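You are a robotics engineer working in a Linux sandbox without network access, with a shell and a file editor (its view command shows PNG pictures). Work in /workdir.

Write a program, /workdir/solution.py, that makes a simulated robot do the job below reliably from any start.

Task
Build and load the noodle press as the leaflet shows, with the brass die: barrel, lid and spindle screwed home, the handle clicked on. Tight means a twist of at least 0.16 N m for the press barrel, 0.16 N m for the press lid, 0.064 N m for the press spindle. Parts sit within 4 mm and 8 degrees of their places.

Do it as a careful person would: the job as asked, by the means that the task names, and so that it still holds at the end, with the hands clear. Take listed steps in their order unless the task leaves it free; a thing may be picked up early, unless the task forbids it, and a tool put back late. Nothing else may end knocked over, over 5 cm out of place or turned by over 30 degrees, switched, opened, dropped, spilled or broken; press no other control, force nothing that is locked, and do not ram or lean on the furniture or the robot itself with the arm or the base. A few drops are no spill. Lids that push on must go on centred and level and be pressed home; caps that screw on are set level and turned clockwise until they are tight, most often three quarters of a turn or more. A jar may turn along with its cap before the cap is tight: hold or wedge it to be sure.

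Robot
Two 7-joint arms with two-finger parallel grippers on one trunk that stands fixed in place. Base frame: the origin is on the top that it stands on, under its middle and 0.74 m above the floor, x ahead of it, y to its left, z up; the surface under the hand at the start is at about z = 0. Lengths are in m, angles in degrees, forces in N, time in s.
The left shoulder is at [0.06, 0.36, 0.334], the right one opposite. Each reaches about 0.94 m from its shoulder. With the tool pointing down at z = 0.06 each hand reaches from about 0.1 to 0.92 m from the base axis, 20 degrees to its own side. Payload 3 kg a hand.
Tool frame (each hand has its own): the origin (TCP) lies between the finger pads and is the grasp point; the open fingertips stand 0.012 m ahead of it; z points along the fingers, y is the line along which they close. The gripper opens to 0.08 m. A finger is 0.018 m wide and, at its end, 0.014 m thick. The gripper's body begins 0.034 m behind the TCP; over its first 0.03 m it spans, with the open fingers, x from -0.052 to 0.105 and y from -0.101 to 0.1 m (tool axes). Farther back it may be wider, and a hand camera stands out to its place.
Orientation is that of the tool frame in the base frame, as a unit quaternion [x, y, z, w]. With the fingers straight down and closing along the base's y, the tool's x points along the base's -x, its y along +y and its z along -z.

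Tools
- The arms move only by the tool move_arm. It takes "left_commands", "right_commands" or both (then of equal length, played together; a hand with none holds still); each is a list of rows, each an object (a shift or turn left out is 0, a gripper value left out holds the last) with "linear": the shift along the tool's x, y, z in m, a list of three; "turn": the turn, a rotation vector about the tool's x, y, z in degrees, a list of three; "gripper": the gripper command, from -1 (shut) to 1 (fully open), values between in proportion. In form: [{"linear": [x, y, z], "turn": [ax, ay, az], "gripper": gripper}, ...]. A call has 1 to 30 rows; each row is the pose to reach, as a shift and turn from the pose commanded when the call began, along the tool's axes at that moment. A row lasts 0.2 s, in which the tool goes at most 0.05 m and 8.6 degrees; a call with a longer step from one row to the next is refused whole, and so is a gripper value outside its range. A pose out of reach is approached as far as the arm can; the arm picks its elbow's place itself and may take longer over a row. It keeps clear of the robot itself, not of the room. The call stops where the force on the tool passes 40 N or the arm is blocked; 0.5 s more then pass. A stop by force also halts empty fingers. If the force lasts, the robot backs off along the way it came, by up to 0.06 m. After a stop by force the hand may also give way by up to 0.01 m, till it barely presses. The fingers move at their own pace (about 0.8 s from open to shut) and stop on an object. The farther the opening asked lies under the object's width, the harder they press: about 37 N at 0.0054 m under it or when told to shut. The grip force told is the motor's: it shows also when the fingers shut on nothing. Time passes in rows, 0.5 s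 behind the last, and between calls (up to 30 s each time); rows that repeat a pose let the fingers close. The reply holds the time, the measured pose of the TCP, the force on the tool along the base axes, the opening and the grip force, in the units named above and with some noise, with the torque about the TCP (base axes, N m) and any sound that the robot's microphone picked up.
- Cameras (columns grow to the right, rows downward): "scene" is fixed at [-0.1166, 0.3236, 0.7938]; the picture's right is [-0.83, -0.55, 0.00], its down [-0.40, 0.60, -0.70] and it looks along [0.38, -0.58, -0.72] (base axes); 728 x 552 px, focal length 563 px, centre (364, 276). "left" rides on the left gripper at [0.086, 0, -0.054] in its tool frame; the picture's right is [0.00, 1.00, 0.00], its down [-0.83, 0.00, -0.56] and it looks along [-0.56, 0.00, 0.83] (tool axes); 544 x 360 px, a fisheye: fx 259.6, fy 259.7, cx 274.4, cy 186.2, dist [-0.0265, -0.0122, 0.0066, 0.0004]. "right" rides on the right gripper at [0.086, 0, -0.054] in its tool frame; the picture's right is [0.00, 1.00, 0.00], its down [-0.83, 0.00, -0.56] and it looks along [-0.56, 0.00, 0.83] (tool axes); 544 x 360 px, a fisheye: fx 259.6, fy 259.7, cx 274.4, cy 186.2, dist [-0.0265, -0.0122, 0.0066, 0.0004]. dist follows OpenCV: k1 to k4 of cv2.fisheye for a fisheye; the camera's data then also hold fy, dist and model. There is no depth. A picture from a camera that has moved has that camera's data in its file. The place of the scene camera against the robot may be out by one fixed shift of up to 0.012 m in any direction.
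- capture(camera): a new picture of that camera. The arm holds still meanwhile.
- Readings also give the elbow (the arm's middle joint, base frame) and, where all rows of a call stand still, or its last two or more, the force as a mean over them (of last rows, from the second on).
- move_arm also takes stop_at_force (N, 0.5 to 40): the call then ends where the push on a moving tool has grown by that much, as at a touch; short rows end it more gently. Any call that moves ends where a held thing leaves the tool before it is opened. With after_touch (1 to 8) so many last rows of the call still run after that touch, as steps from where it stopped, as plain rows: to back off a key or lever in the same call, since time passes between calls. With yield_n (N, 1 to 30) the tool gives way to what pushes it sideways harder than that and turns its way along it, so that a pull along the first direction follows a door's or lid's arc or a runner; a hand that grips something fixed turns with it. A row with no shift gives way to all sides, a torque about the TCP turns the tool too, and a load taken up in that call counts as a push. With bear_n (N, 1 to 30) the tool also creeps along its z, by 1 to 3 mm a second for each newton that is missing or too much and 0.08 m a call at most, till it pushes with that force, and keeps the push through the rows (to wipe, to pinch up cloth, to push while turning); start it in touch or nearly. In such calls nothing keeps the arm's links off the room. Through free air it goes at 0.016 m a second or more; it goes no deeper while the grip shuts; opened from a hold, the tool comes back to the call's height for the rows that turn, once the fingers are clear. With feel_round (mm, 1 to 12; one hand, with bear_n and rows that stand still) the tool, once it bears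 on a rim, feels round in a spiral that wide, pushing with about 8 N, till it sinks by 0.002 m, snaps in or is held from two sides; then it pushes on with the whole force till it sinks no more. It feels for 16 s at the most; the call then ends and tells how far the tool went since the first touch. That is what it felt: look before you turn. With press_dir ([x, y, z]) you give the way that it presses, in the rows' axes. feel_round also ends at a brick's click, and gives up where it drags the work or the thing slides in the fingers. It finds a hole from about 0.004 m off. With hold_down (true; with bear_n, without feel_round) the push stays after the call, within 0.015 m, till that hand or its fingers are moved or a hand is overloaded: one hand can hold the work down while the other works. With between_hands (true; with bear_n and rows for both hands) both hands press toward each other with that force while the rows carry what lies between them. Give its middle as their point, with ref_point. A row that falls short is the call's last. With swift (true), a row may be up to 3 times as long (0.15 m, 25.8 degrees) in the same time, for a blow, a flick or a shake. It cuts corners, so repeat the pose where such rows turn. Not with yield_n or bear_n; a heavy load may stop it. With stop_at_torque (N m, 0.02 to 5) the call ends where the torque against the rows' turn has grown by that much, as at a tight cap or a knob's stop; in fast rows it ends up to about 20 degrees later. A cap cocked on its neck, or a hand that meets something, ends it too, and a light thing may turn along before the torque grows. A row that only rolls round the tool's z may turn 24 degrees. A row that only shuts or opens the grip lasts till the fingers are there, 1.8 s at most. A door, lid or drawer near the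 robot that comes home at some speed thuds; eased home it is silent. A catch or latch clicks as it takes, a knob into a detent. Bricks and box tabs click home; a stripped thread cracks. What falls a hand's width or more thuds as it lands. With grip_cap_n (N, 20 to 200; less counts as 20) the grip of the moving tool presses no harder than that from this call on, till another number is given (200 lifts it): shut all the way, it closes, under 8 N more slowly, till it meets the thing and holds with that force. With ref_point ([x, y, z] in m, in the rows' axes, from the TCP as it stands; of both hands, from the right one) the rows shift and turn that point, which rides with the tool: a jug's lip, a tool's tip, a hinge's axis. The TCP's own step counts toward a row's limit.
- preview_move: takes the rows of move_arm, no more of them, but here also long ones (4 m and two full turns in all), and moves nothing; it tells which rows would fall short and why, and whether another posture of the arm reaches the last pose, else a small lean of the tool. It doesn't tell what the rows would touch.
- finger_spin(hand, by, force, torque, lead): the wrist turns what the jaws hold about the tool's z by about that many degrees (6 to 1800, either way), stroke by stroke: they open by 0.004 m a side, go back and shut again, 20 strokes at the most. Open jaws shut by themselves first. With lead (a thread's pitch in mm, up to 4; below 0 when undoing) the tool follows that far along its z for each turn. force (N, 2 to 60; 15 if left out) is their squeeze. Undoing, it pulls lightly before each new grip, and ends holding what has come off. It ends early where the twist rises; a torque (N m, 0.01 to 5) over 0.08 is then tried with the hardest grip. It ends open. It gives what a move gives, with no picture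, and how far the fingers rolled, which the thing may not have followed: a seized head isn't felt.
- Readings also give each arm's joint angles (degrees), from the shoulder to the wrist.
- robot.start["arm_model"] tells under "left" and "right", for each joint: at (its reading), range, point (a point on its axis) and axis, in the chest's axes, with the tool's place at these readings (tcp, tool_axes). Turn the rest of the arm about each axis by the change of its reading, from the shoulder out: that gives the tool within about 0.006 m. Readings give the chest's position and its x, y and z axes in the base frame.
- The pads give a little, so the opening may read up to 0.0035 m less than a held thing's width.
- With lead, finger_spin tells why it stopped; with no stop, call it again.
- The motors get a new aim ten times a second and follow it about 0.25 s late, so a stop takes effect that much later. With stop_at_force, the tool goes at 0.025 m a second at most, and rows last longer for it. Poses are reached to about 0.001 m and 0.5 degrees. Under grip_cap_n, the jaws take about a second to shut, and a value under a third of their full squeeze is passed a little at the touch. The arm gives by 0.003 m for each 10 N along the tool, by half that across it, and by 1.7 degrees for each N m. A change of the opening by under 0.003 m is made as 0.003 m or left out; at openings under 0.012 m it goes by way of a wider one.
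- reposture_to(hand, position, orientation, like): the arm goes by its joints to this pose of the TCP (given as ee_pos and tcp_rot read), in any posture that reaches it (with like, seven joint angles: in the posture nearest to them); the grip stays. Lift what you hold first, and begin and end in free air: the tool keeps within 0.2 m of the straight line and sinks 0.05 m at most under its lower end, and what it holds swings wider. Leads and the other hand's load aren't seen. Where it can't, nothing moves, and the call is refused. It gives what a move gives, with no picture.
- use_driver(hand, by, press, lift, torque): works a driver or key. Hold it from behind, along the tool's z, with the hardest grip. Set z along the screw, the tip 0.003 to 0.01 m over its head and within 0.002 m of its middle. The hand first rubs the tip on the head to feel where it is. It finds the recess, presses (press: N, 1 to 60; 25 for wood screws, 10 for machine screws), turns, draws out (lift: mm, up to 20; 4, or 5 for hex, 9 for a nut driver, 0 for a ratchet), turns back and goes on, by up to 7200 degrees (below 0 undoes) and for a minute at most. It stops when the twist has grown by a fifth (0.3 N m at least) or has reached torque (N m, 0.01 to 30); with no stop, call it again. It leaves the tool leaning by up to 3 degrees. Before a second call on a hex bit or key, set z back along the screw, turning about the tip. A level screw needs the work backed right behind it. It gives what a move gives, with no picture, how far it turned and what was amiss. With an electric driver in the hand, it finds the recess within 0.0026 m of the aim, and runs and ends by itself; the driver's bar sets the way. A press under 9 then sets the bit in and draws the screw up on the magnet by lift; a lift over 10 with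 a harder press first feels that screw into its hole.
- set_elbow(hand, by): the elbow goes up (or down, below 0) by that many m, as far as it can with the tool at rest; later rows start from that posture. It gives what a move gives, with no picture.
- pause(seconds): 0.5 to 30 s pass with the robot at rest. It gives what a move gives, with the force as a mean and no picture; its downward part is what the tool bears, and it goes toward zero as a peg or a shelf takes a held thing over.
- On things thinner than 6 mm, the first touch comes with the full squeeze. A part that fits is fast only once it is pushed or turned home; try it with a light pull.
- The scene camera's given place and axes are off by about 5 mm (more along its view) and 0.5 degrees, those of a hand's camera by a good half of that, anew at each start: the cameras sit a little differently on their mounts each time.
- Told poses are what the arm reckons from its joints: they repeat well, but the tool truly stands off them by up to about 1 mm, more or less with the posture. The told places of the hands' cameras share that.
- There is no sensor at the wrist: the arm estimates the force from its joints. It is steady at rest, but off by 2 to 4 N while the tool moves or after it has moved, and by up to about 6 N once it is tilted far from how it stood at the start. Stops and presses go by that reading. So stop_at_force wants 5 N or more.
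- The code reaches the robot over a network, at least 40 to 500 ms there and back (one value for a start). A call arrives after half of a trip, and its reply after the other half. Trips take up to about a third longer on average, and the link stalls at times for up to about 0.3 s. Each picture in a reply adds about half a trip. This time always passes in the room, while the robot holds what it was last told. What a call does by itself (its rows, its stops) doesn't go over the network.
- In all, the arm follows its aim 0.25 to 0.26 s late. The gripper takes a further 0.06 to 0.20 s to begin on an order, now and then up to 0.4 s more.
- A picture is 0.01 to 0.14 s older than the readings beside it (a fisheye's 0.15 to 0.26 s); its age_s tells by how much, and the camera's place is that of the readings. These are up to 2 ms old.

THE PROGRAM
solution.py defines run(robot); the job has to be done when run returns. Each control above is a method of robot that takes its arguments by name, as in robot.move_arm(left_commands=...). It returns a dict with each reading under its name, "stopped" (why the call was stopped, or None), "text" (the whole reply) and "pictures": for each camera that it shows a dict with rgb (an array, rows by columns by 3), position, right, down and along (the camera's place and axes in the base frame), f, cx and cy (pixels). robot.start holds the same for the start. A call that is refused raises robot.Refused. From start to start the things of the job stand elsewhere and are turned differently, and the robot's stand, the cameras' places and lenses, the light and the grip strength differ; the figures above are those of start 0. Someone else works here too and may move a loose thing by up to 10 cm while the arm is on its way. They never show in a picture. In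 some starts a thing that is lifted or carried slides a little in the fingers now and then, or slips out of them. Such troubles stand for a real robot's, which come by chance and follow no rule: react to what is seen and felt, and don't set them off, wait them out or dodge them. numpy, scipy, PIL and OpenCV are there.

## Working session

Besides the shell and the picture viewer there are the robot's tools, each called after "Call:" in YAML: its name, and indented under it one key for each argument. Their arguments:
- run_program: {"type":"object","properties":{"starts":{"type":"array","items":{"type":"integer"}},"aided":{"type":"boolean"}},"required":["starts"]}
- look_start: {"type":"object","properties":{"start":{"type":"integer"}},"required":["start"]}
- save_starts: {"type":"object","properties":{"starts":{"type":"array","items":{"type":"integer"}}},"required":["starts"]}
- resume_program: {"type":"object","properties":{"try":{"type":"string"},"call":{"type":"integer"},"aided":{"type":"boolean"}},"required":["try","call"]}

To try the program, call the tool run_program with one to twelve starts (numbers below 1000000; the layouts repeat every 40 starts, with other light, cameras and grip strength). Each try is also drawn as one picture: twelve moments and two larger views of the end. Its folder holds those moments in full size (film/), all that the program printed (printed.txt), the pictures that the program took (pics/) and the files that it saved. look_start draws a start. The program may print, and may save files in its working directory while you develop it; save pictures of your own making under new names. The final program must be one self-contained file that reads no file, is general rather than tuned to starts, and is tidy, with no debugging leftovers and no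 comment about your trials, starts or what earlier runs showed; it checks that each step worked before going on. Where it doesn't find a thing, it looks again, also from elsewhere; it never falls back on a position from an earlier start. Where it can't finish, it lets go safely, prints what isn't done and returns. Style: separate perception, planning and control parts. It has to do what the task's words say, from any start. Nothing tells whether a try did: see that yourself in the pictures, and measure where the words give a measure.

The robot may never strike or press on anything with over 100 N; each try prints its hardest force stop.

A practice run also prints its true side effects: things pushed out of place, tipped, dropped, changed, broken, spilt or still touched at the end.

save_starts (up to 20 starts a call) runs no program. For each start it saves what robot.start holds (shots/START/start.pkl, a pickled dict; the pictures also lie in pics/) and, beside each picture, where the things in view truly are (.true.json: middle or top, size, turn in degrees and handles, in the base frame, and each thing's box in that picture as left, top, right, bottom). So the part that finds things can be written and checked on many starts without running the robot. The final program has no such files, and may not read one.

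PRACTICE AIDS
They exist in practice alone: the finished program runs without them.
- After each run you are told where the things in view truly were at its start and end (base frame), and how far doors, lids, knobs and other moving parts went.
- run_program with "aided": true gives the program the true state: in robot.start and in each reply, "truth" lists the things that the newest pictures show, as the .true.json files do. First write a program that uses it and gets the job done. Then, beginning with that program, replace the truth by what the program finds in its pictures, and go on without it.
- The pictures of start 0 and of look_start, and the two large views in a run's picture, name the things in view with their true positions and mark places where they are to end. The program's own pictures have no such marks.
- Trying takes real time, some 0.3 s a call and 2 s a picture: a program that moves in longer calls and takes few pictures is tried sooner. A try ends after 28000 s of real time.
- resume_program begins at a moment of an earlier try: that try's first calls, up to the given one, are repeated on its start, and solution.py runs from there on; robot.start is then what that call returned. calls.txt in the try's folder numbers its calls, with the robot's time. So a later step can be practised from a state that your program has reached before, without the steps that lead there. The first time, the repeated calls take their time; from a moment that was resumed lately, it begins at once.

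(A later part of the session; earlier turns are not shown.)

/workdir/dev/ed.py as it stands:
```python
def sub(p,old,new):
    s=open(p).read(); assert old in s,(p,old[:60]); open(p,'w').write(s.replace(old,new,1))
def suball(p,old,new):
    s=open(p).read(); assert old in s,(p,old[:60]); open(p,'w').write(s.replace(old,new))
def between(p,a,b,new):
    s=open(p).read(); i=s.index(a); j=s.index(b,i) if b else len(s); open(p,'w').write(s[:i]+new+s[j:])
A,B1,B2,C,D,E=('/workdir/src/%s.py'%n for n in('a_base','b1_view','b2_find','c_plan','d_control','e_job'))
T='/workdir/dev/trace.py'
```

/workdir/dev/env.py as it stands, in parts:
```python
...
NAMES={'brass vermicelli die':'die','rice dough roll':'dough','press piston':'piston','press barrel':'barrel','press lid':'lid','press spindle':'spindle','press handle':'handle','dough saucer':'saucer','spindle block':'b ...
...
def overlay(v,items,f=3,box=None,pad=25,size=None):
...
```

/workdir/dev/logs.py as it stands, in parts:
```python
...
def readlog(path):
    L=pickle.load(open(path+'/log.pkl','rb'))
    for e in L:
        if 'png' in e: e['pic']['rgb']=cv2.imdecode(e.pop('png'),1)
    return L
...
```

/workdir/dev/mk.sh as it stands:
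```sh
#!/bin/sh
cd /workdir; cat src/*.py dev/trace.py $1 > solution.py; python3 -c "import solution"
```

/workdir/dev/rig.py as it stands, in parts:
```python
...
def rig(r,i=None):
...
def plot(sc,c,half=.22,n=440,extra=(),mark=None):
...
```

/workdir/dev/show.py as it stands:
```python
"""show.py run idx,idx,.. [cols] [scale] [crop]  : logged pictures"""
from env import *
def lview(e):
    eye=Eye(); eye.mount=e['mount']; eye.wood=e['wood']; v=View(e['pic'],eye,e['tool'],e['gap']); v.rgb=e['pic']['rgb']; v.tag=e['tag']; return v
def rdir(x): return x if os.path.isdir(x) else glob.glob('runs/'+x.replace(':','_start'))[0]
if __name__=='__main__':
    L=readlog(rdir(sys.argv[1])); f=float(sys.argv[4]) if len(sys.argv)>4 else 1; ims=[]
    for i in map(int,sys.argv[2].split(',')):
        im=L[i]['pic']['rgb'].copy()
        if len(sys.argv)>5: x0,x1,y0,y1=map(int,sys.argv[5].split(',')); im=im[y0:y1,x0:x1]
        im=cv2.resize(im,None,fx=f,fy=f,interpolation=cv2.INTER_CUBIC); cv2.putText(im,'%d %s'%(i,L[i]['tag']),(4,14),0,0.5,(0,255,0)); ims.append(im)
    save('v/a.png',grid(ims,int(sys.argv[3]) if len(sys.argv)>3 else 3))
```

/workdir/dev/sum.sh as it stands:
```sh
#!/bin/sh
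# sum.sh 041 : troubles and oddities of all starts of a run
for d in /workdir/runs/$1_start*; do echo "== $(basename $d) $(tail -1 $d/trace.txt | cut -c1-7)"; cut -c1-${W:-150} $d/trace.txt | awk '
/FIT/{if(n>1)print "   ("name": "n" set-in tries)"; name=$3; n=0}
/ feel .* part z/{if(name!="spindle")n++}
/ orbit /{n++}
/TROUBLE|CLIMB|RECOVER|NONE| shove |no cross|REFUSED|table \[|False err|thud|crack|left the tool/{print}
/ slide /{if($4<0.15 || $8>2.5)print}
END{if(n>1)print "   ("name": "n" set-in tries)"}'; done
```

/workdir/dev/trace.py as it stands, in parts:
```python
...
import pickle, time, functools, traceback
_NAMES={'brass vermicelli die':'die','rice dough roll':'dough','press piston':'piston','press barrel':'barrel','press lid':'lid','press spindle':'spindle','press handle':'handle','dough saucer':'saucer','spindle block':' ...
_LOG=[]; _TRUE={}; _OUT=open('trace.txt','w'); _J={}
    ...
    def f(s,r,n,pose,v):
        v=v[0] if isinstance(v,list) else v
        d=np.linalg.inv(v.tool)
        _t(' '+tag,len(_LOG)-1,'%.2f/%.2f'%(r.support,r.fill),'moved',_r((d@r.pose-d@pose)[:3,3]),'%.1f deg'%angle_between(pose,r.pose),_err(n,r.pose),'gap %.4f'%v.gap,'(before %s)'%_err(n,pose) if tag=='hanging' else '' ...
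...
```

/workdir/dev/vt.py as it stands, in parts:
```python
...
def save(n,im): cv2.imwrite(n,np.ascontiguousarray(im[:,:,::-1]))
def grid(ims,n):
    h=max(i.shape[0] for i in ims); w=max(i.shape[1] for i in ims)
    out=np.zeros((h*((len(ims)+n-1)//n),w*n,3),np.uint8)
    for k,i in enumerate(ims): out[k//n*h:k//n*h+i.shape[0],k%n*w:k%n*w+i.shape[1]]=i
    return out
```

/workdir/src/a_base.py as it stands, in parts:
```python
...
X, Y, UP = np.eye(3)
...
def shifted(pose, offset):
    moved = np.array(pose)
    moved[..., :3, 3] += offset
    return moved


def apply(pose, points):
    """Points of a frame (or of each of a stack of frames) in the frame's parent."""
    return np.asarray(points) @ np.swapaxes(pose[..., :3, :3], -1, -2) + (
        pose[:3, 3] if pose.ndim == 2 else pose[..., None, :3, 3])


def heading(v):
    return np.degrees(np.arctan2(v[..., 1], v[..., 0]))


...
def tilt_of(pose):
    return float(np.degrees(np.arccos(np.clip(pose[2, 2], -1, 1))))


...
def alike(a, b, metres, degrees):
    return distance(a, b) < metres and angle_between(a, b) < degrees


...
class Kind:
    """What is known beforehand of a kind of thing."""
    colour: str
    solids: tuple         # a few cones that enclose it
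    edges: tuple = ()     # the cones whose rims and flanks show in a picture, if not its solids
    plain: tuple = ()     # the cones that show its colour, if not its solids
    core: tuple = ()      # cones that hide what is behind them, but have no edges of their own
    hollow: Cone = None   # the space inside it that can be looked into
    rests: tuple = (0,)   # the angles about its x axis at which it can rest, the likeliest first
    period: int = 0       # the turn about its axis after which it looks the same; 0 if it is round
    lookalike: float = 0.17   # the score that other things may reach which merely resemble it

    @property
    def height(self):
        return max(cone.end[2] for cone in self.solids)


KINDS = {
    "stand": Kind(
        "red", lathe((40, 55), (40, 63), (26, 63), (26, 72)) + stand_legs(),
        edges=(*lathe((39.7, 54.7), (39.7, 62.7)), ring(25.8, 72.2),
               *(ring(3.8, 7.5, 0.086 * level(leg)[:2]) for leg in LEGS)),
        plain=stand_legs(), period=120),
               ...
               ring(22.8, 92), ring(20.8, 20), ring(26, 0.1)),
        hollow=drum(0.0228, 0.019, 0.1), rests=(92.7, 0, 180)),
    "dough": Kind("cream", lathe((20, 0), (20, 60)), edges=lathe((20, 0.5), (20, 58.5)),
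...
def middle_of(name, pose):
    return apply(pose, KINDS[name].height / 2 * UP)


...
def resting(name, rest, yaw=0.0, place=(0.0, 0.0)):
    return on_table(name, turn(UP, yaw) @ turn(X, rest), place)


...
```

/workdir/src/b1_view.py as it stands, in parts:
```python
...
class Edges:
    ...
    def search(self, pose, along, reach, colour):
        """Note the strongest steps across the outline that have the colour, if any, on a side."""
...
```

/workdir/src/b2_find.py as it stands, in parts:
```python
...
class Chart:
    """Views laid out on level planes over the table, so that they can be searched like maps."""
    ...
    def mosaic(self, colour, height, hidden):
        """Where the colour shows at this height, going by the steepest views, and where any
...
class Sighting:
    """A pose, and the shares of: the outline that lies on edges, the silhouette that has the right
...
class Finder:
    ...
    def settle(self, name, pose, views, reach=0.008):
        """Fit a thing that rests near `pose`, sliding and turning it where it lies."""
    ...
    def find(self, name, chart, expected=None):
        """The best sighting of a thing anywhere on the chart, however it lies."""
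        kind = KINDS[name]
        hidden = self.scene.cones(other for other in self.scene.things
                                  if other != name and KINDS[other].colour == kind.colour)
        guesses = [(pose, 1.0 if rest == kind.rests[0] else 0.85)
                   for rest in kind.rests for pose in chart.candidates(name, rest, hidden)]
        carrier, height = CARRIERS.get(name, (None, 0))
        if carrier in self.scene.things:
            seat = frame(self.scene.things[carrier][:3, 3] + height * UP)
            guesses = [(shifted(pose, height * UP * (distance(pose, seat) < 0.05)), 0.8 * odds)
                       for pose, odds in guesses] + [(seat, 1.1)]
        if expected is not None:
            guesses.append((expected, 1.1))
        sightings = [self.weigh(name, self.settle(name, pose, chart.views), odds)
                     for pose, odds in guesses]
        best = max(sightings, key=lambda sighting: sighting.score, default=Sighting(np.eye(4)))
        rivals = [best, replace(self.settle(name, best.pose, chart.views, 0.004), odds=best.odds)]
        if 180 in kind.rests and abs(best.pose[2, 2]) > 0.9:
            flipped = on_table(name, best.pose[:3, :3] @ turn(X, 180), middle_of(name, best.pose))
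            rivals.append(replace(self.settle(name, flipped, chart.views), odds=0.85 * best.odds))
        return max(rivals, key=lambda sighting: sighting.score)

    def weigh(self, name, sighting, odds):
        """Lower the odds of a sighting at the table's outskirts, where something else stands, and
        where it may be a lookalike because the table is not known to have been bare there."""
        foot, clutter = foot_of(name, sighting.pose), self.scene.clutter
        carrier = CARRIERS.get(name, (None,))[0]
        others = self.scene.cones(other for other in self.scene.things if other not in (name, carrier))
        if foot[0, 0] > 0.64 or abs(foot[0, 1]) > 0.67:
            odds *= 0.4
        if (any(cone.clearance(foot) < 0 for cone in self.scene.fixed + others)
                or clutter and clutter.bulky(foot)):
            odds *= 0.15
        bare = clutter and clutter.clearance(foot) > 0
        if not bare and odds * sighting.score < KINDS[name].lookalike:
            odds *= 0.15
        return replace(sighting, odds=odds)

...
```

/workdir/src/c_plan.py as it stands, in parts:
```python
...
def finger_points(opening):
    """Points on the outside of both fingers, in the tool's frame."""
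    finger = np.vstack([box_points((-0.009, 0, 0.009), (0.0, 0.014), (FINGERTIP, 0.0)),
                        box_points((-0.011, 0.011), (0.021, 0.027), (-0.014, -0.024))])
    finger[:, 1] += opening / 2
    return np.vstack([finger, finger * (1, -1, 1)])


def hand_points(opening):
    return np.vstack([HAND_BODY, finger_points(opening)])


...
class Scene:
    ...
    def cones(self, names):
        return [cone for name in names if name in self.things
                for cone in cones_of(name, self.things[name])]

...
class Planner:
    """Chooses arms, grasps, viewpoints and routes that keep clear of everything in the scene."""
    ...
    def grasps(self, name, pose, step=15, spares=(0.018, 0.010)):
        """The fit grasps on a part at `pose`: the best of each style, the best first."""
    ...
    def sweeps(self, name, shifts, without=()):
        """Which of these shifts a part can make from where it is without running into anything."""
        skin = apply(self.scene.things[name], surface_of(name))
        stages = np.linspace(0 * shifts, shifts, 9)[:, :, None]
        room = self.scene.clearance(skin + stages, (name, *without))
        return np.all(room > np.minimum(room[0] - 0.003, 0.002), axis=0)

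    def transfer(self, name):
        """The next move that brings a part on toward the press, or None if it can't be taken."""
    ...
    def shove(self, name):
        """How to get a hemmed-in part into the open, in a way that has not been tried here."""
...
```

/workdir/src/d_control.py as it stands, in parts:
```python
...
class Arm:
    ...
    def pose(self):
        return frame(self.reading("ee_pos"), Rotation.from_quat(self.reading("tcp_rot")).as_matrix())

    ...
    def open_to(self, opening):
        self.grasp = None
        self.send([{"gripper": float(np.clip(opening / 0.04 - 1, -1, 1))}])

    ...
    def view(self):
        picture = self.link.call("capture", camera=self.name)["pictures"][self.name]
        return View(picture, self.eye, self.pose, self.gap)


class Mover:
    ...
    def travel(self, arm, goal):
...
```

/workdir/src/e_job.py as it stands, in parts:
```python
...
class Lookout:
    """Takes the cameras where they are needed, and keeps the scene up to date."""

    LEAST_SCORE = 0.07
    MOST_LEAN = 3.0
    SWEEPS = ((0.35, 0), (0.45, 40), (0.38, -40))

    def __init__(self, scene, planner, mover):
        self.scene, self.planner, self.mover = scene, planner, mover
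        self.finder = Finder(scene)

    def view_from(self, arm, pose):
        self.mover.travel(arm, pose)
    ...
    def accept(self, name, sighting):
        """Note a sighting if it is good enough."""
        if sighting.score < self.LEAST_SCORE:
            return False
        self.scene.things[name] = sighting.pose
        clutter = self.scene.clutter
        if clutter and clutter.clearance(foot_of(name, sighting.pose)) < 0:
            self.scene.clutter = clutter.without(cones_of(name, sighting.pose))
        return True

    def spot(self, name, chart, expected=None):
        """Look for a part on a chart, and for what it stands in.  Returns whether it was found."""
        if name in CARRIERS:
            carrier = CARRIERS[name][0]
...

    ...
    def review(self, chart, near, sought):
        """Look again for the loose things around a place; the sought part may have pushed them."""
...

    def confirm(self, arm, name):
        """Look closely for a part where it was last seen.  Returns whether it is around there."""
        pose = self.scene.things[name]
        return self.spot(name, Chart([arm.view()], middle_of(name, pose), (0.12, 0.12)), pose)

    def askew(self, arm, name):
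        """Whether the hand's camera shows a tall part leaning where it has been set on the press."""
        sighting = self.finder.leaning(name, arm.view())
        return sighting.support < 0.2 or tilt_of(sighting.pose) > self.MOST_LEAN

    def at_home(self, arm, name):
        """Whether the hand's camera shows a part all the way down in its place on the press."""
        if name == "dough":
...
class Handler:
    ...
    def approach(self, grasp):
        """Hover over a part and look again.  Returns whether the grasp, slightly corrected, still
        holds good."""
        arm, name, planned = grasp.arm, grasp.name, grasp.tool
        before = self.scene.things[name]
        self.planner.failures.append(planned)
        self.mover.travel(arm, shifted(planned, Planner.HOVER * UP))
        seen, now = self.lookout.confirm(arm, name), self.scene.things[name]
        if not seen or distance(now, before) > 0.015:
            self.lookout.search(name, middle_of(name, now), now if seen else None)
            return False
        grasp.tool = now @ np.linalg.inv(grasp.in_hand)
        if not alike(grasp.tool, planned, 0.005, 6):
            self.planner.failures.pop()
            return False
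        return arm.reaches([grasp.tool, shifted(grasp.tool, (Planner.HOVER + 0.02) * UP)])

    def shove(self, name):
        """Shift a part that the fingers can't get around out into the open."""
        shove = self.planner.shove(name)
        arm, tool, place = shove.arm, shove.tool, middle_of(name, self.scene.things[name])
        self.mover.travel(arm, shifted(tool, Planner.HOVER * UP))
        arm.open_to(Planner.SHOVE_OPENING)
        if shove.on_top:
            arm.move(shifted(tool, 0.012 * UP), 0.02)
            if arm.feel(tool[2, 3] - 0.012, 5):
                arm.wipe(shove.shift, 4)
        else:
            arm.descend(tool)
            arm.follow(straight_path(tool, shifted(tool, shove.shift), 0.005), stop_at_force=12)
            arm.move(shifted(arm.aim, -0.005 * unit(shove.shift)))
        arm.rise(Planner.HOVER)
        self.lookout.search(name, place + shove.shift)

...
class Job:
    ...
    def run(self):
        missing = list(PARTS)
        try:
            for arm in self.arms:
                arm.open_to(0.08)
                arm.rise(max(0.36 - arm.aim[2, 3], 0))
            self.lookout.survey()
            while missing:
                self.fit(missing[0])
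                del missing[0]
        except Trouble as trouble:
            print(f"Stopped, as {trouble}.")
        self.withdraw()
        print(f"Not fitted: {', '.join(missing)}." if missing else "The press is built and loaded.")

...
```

View /workdir/v/a.png

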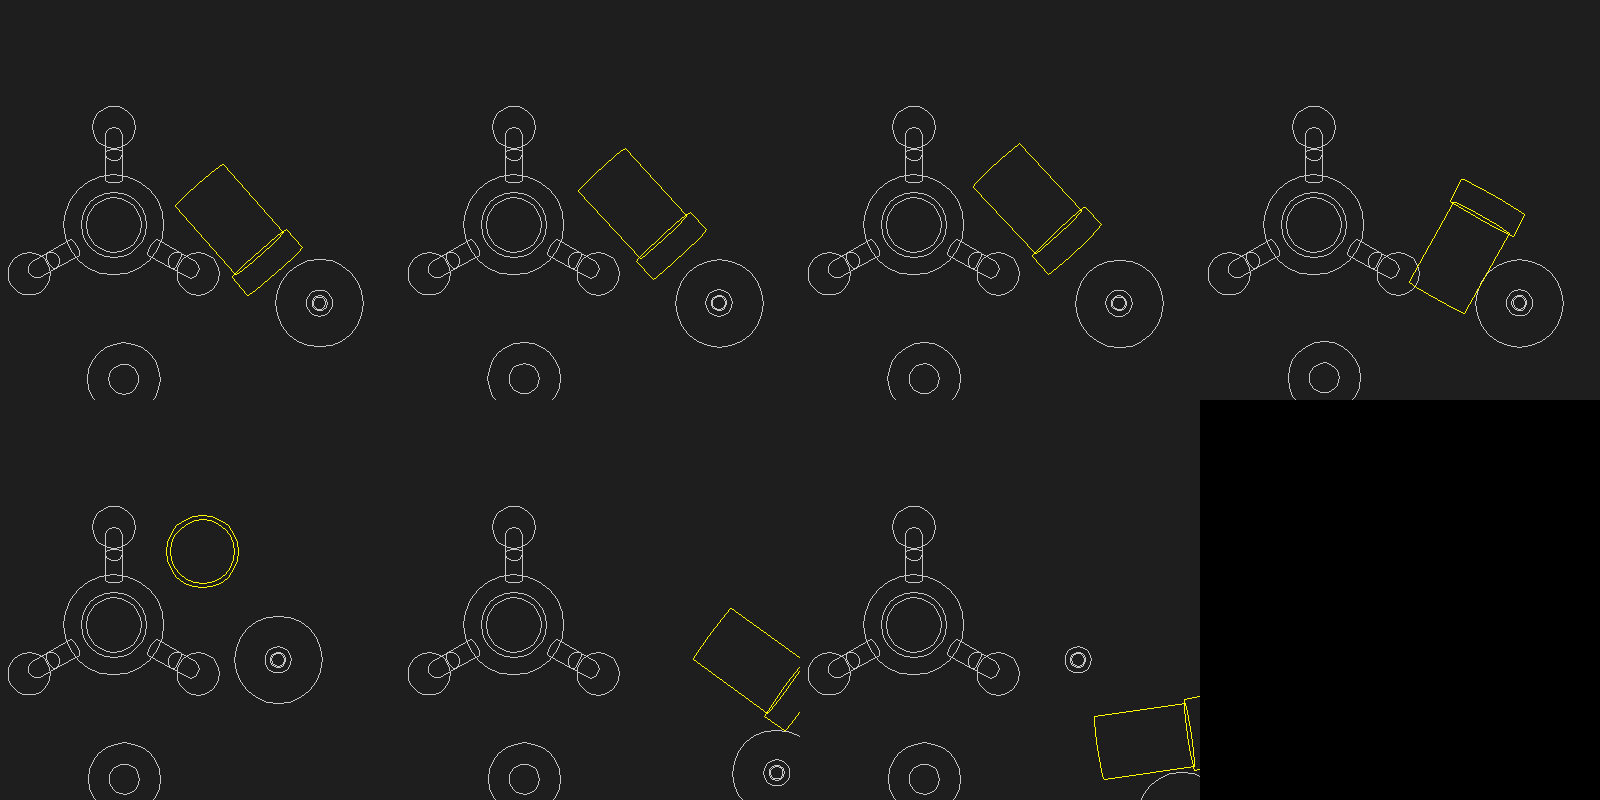

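```bash
cd /workdir && for n in die barrel dough piston lid spindle handle; do echo "$n: $(cat runs/04[4-8]*/trace.txt | tr -d '[],' | awk -v n=$n '$2=="see" && $4==n && $7=="err" {e=sqrt($8^2+$9^2+$10^2); if(e<7) print $5}' | sort -n | head -12 | tr '\n' ' ') | false: $(cat runs/04[4-8]*/trace.txt | tr -d '[],' | awk -v n=$n '$2=="see" && $4==n {e=sqrt($8^2+$9^2+$10^2); if(e>=7 || $7!="err") print $5}' | sort -rn | head -12 | tr '\n' ' ')"; done; cat > /tmp/a.py <<'E'
import sys; sys.path.insert(0,'/workdir/dev')
from rig import *
from show import lview
L=readlog('runs/048_start4'); ims=[]
for idx in((25,26),(42,43)):
    sc,pl=rig('048:4',idx[0]); vs=[lview(L[i]) for i in idx]; lo=Lookout(sc,pl,None); near=middle_of('barrel',sc.things['barrel']); ch=Chart(vs,near,(.2,.2))
    t=[t for t in L[idx[0]]['truth'] if t['name']=='press barrel'][0]; print(t['centre'],t['yaw'])
    lo.review(ch,near,'barrel'); F=lo.finder; f=F.settle
    def g(n,p,*a,**k):
        s=f(n,p,*a,**k); print('   ',np.round(middle_of('barrel',p)[:2],3),round(heading(p[:3,2])),'->',np.round(middle_of('barrel',s.pose)[:2],3),round(heading(s.pose[:3,2])),round(tilt_of(s.pose)),'%.2f %.2f %.2f -> %.2f'%(s.support,s.fill,s.free,F.weigh('barrel',s,1).score)); return s
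    F.settle=g; s=F.find('barrel',ch)
    like,known=ch.mosaic('steel',0.035,sc.cones(['spindle','saucer']))
    ims.append(cv2.resize((np.dstack([like,like,known*.5])[::-1,::-1]*255).astype(np.uint8),(400,400)))
    ims+=[overlay(v,[('barrel',s.pose)],3,size=400) for v in vs]
save('v/a.png',grid(ims,3))
E
python3 /tmp/a.py
```

```text
die: 0.38 0.39 0.62 0.66 0.68 0.70 0.71 0.71 0.73 0.75 0.75 0.75  | false: 0.00 
barrel: 0.07 0.11 0.17 0.18 0.18 0.20 0.21 0.21 0.23 0.25 0.25 0.25  | false: 0.29 0.27 0.23 0.19 0.15 0.13 0.11 0.09 0.09 0.08 0.08 0.07 
dough: 0.29 0.30 0.35 0.36 0.36 0.37 0.40 0.40 0.41 0.43 0.45 0.45  | false: 
piston: 0.60 0.67 0.69 0.70 0.70 0.70 0.71 0.71 0.71 0.71 0.72 0.72  | false: 0.02 
lid: 0.00 0.13 0.35 0.39 0.40 0.42 0.43 0.44 0.44 0.44 0.45 0.46  | false: 0.54 0.46 0.42 
spindle: 0.16 0.16 0.19 0.21 0.27 0.27 0.28 0.28 0.28 0.30 0.31 0.32  | false: 
handle: 0.54 0.56 0.57 0.57 0.59 0.59 0.61 0.61 0.62 0.65 0.66 0.66  | false: 0.07 0.06 0.06 0.06 0.06 0.06 0.05 0.05 0.05 0.04 0.04 0.04 
[0.312, -0.103, 0.027] -51.0
    [ 0.107 -0.3  ] -50 -> [ 0.097 -0.296] -53 93 0.18 0.87 0.55 -> 0.01
    [ 0.107 -0.3  ] 130 -> [ 0.098 -0.292] 133 93 0.18 0.82 0.54 -> 0.01
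    [ 0.317 -0.114] 40 -> [ 0.32  -0.112] 43 93 0.35 0.76 0.89 -> 0.21
    [ 0.317 -0.114] -140 -> [ 0.313 -0.118] -140 93 0.26 0.77 0.89 -> 0.16
    [ 0.299 -0.129] 0 -> [ 0.295 -0.131] 0 0 0.22 0.99 0.73 -> 0.12
    [ 0.335 -0.099] 0 -> [ 0.329 -0.101] 0 0 0.20 1.00 0.76 -> 0.12
    [ 0.107 -0.309] 0 -> [ 0.101 -0.312] 0 0 0.16 0.92 0.54 -> 0.01
    [ 0.245 -0.042] 0 -> [ 0.253 -0.042] 0 0 0.15 0.88 0.85 -> 0.09
    [0.11  0.003] -90 -> [0.11  0.009] -90 180 0.27 0.53 0.70 -> 0.07
    [ 0.119 -0.24 ] -90 -> [ 0.121 -0.248] -90 180 0.16 0.54 0.57 -> 0.03
    [ 0.314 -0.084] -90 -> [ 0.312 -0.093] -90 180 0.24 1.00 0.65 -> 0.10
    [ 0.143 -0.279] -90 -> [ 0.144 -0.273] -90 180 0.15 0.51 0.65 -> 0.03
    [ 0.32  -0.112] 43 -> [ 0.32  -0.112] 43 93 0.35 0.76 0.89 -> 0.21
[0.324, -0.119, 0.028] -176.0
    [ 0.093 -0.29 ] -50 -> [ 0.087 -0.292] -60 93 0.16 0.89 0.67 -> 0.01
    [ 0.093 -0.29 ] 130 -> [ 0.09  -0.297] 118 93 0.21 0.91 0.66 -> 0.01
    [ 0.339 -0.101] -50 -> [ 0.335 -0.11 ] -51 93 0.24 0.83 0.71 -> 0.10
    [ 0.339 -0.101] 130 -> [ 0.332 -0.107] 127 93 0.22 0.85 0.70 -> 0.09
    [ 0.297 -0.137] -40 -> [ 0.293 -0.134] -32 93 0.26 0.81 0.74 -> 0.12
    [ 0.297 -0.137] 140 -> [ 0.292 -0.133] 150 93 0.32 0.82 0.75 -> 0.15
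    [ 0.093 -0.302] 0 -> [ 0.092 -0.311] 0 0 0.18 0.95 0.54 -> 0.01
    [ 0.345 -0.098] 0 -> [ 0.344 -0.101] 0 0 0.27 0.89 0.71 -> 0.12
    [ 0.306 -0.155] 0 -> [ 0.307 -0.149] 0 0 0.23 1.00 0.72 -> 0.12
    [ 0.321 -0.083] 0 -> [ 0.313 -0.093] 0 0 0.23 0.98 0.53 -> 0.06
    [ 0.114 -0.029] -90 -> [ 0.116 -0.029] -90 180 0.27 0.53 0.66 -> 0.06
    [ 0.144 -0.284] -90 -> [ 0.139 -0.279] -90 180 0.16 0.57 0.67 -> 0.04
    [ 0.117 -0.251] -90 -> [ 0.11  -0.252] -90 180 0.16 0.42 0.80 -> 0.04
    [ 0.345 -0.095] -90 -> [ 0.344 -0.101] -90 180 0.25 0.86 0.68 -> 0.10
    [ 0.292 -0.133] 150 -> [ 0.292 -0.132] 150 93 0.33 0.83 0.74 -> 0.15
```

View /workdir/v/a.png

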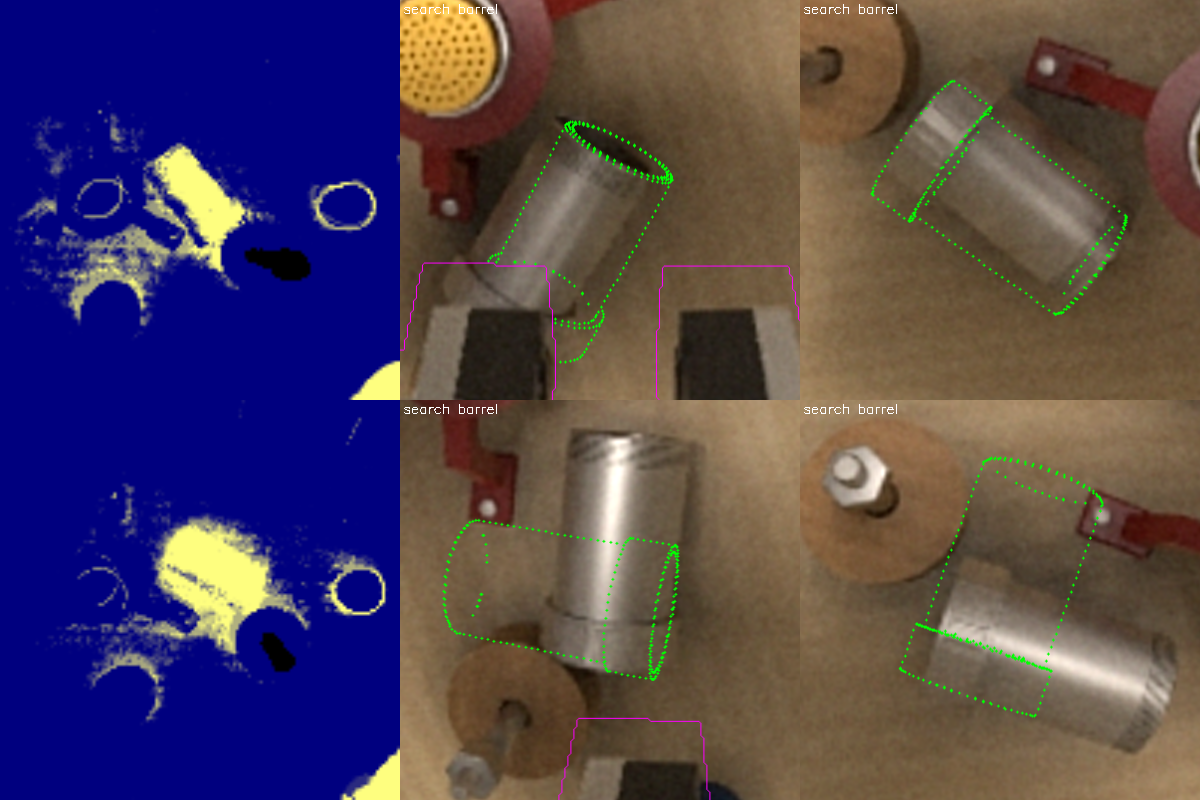

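```bash
cd /workdir && cat > /tmp/e.py <<'E'
exec(open('/workdir/dev/ed.py').read())
sub(A,'''    lookalike: float = 0.17   # the score that other things may reach which merely resemble it
''','''    least: float = 0.08   # the lowest score at which it counts as seen
    lookalike: float = 0.17   # the score that other things may reach which merely resemble it
''')
sub(A,'rests=(92.7, 0, 180)),','rests=(92.7, 0, 180), least=0.15),')
sub(E,'''    LEAST_SCORE = 0.07
''','')
sub(E,'sighting.score < self.LEAST_SCORE','sighting.score < KINDS[name].least')
sub(B2,'''        best = max(sightings, key=lambda sighting: sighting.score, default=Sighting(np.eye(4)))
''','''        if name == "barrel":
            sightings += self.comb(name, sightings, chart.views)
        best = max(sightings, key=lambda sighting: sighting.score, default=Sighting(np.eye(4)))
''')
sub(B2,'''    def weigh(self''','''    def comb(self, name, sightings, views):
        """Colour can mislead on a shiny part: around doubtful sightings, try it at every heading."""
        places = []
        for sighting in sorted(sightings, key=lambda sighting: -sighting.score):
            place = middle_of(name, sighting.pose)
            if not 0.05 < sighting.score < 0.3:
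                break
            if all(np.linalg.norm((place - other)[:2]) > 0.015 for other in places):
                places.append(place)
        poses = [resting(name, KINDS[name].rests[0], yaw, place)
                 for place in places[:3] for yaw in range(0, 360, 18)]
        return [self.weigh(name, self.settle(name, pose, views, 0.015), 1.0) for pose in poses]

    def weigh(self''')
between(E,'    def confirm(self, arm, name):','    def askew(','''    def confirm(self, arm, name):
        """Look closely for a part where it was last seen.  Returns whether it is still there; if
        not, it is searched for."""
        before = self.scene.things[name]
        seen = self.spot(name, Chart([arm.view()], middle_of(name, before), (0.12, 0.12)), before)
        now = self.scene.things[name]
        if seen and np.linalg.norm(middle_of(name, now) - middle_of(name, before)) < 0.015:
            return True
        self.search(name, middle_of(name, now), now if seen else None)
        return False

''')
between(E,'''        before = self.scene.things[name]
        self.planner.failures.append''','''        if not alike(grasp.tool, planned''','''        self.planner.failures.append(planned)
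        self.mover.travel(arm, shifted(planned, Planner.HOVER * UP))
        if not self.lookout.confirm(arm, name):
            return False
        grasp.tool = self.scene.things[name] @ np.linalg.inv(grasp.in_hand)
''')
sub(E,'''        arm.open_to(Planner.SHOVE_OPENING)
        if shove.on_top:''','''        arm.open_to(0.08)
        if not self.lookout.confirm(arm, name):
            return
        arm.open_to(Planner.SHOVE_OPENING)
        if shove.on_top:''')
E
python3 /tmp/e.py; cat > /tmp/a.py <<'E'
import sys; sys.path.insert(0,'/workdir/dev')
from rig import *
from show import lview
L=readlog('runs/048_start4'); ims=[]
def tr(idx,n):
    for i in idx:
        for t in L[i]['truth']:
            if NAMES.get(t['name'])==n: return np.array(t['centre'])
    return np.zeros(3)
for idx in((23,24),(25,26),(27,28),(29,),(30,31),(34,35),(36,37),(38,39),(42,43),(60,),(61,62),(63,64),(67,68)):
    sc,pl=rig('048:4',idx[0]); vs=[lview(L[i]) for i in idx]; lo=Lookout(sc,pl,None); near=tr(idx,'barrel'); ch=Chart(vs,near,(.2,.2))
    lo.review(ch,near,'barrel'); t0=time.time(); s=lo.finder.find('barrel',ch); lo.accept('barrel',s)
    print(idx,'%.1fs %.2f'%(time.time()-t0,s.score),*['%s %.0f'%(n,1000*np.linalg.norm(middle_of(n,sc.things[n])-tr(idx,n))) for n in('barrel','block','spindle')],end=' ')
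    t=pl.transfer('barrel'); ex=[]
    if t: print(t.grasp.arm.name,t.rest is None,round(t.grasp.cost,1)); ex=[apply(t.grasp.tool,hand_points(t.grasp.opening))]
    else:
        print('up',pl.sweeps('barrel',0.1*UP[None],('block','saucer')),len(pl.grasps('barrel',s.pose,5,(.007,))),end=' ')
        try: h=pl.shove('barrel'); print('shove',h.on_top,h.shift); ex=[apply(h.tool,finger_points(.018)),np.linspace(near,near+h.shift,20)]
        except Trouble as e: print(e)
    ims.append(plot(sc,(.33,-.08),.18,360,mark='barrel',extra=ex))
save('v/a.png',grid(ims,5))
E
python3 /tmp/a.py
```

```text
(23, 24) 1.0s 0.34 barrel 2 block 2 spindle 1 up [ True] 0 shove False [0.0981 0.0195 0.    ]
(25, 26) 6.1s 0.26 barrel 2 block 1 spindle 1 up [ True] 0 shove False [ 0.0933 -0.036   0.    ]
(27, 28) 6.8s 0.23 barrel 1 block 1 spindle 1 up [ True] 0 shove True [ 0.0934 -0.0357  0.    ]
(29,) 2.1s 0.30 barrel 1 block 1 spindle 1 up [ True] 0 shove False [ 0.094  -0.0341  0.    ]
(30, 31) 8.2s 0.30 barrel 2 block 2 spindle 2 up [False] 0 shove True [ 0.0828 -0.0561  0.    ]
(34, 35) 8.4s 0.27 barrel 9 block 1 spindle 1 up [ True] 0 shove False [ 0.0996 -0.0089  0.    ]
(36, 37) 1.0s 0.41 barrel 1 block 1 spindle 1 up [False] 0 shove True [ 0.0826 -0.0564  0.    ]
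(38, 39) 1.0s 0.32 barrel 2 block 2 spindle 1 up [ True] 0 shove False [ 0.0307 -0.0169  0.    ]
(42, 43) 8.2s 0.32 barrel 1 block 1 spindle 2 left True 3.5
(60,) 3.5s 0.47 barrel 2 block 2 spindle 2 left True 3.5
(61, 62) 7.8s 0.25 barrel 2 block 1 spindle 2 right True 3.4
(63, 64) 6.9s 0.32 barrel 2 block 2 spindle 2 right True 3.0
(67, 68) 1.1s 0.34 barrel 2 block 1 spindle 1 left True 2.4
```

View /workdir/v/a.png

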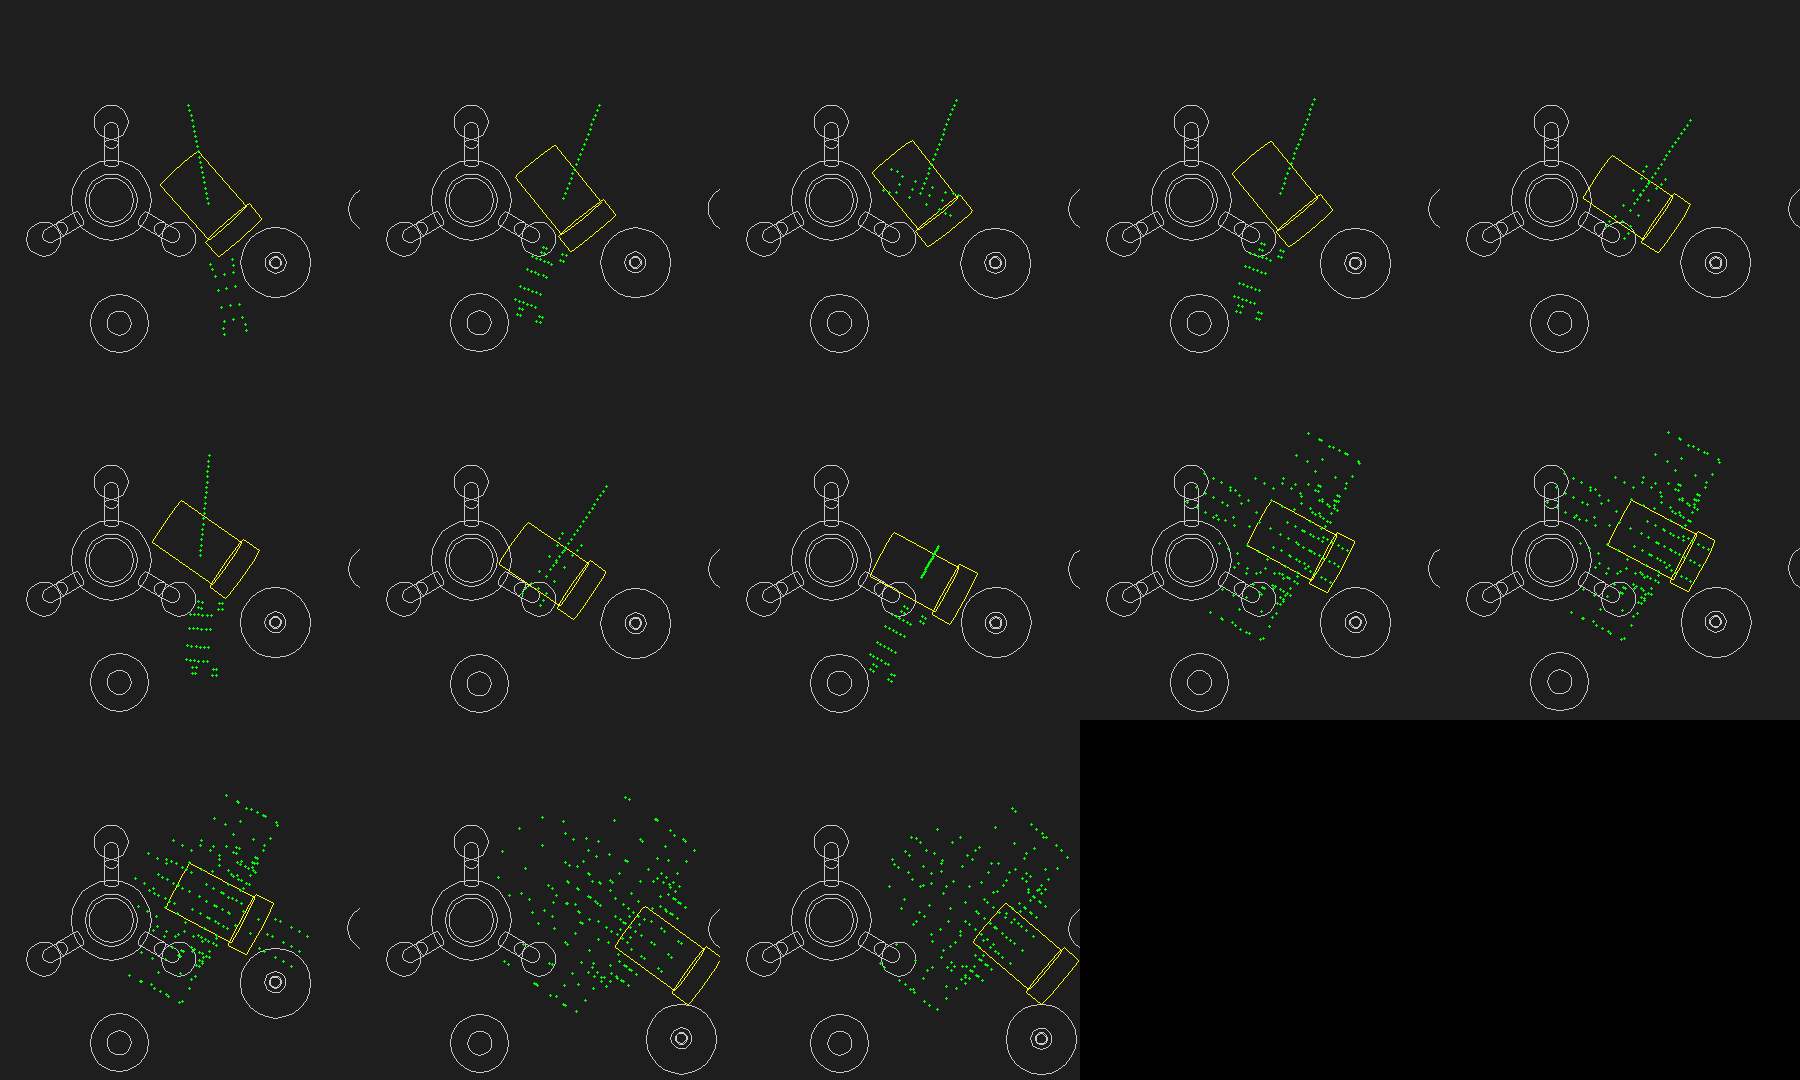

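```bash
cd /workdir && dev/mk.sh && wc -l src/*.py solution.py && python3 -c "import ast;ast.parse(open('solution.py').read())" && ls runs | tail -8
```

```text
   277 src/a_base.py
   273 src/b1_view.py
   315 src/b2_find.py
   566 src/c_plan.py
   308 src/d_control.py
   474 src/e_job.py
  2287 solution.py
  4500 total
047_start53
047_start58
048_start0
048_start2
048_start4
048_start43
048_start53
048_start57
```

Call:
run_program:
  starts: [53,4]
  aided: true

```text
start 53: the program ran to its end; ended at 978 s after 427 calls; force stops 0; side effects: none; picture: runs/049_start53/film.png
truly, at the start (base frame, m): brass vermicelli die middle [0.286, 0.091, 0.007], turned 99.0 degrees; rice dough roll middle [0.394, 0.238, 0.034], turned 93.0 degrees; press piston middle [0.442, 0.075, 0.012], turned 166.0 degrees; press barrel middle [0.411, -0.113, 0.027], turned 33.0 degrees; press lid middle [0.224, -0.275, 0.019], turned -35.0 degrees; press spindle middle [0.442, -0.246, 0.056], turned -66.0 degrees; press handle middle [0.249, -0.407, 0.012], turned 57.0 degrees; leaflet middle [0.656, -0.12, 0.133], turned -95.0 degrees; spindle block middle [0.442, -0.246, 0.015], turned 114.0 degrees; dough saucer middle [0.394, 0.238, 0.007], turned 93.0 degrees; steel ribbon die middle [0.26, 0.18, 0.007], turned -90.0 degrees
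truly, at the end (base frame, m): press barrel middle [0.31, -0.06, 0.108], turned -165.0 degrees; press lid middle [0.31, -0.06, 0.162], turned -1.0 degrees; press spindle middle [0.31, -0.06, 0.217], turned 13.0 degrees; press handle middle [0.31, -0.06, 0.264], turned 90.0 degrees
Trying again, as the die slipped out of the fingers.
Trying again, as the lid slipped out of the fingers.
Trying again, as the left arm did not get through: the arm fell short.
The press is built and loaded.

start 4: the program ran to its end; ended at 829 s after 323 calls; force stops 0; side effects: none; picture: runs/049_start4/film.png
truly, at the start (base frame, m): brass vermicelli die middle [0.483, 0.097, 0.007], turned 103.0 degrees; rice dough roll middle [0.374, 0.306, 0.034], turned 68.0 degrees; press piston middle [0.301, -0.27, 0.012], turned -105.0 degrees; press barrel middle [0.432, -0.093, 0.027], turned 10.0 degrees; press lid middle [0.186, -0.018, 0.019], turned 55.0 degrees; press spindle middle [0.282, -0.142, 0.056], turned -105.0 degrees; press handle middle [0.385, -0.406, 0.012], turned -62.0 degrees; leaflet middle [0.646, -0.098, 0.133], turned -92.0 degrees; dough saucer middle [0.374, 0.306, 0.007], turned 68.0 degrees; spindle block middle [0.282, -0.142, 0.015], turned 75.0 degrees; steel ribbon die middle [0.26, 0.23, 0.007], turned -90.0 degrees
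truly, at the end (base frame, m): press barrel middle [0.31, -0.01, 0.108], turned -45.0 degrees; press lid middle [0.31, -0.01, 0.162], turned 128.0 degrees; press spindle middle [0.31, -0.01, 0.217], turned 15.0 degrees; press handle middle [0.31, -0.01, 0.264], turned -90.0 degrees
The press is built and loaded.
```

```bash
cd /workdir && dev/sum.sh 049; grep -h -i "lean" runs/049_start*/printed.txt | cut -c1-200 | head -20
```

```text
== 049_start4  829.1 
 166.8  slide 20 0.61 [0.8, 0.0, 0.5] 2.6 deg err [-0.4, -1.4, -0.4] tilt 3/3 (before err [-0.6, -1.8, 0.1] tilt 0/3)
== 049_start53  978.0 
 167.4    move_arm stopped in row 5 (right hand): the held thing left the tool; the commanded   
 170.6 TROUBLE the die slipped out of the fingers
 170.6 RECOVER die [0.286, 0.092, 0.058]
 519.3    move_arm stopped in row 6 (left hand): the held thing left the tool; the commanded p  
 522.6 TROUBLE the lid slipped out of the fingers
 522.6 RECOVER lid [0.252, -0.206, 0.183]
 553.3 TROUBLE the left arm did not get through: the arm fell short
 553.3 RECOVER lid [0.068, -0.132, 0.123]
 836.0  plan handle NONE
 836.0  shove handle right push [249.6, -515.0, 24.4] [6.0, 99.8, 0.0] lean 35 swing -90 cpu 5.8
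```

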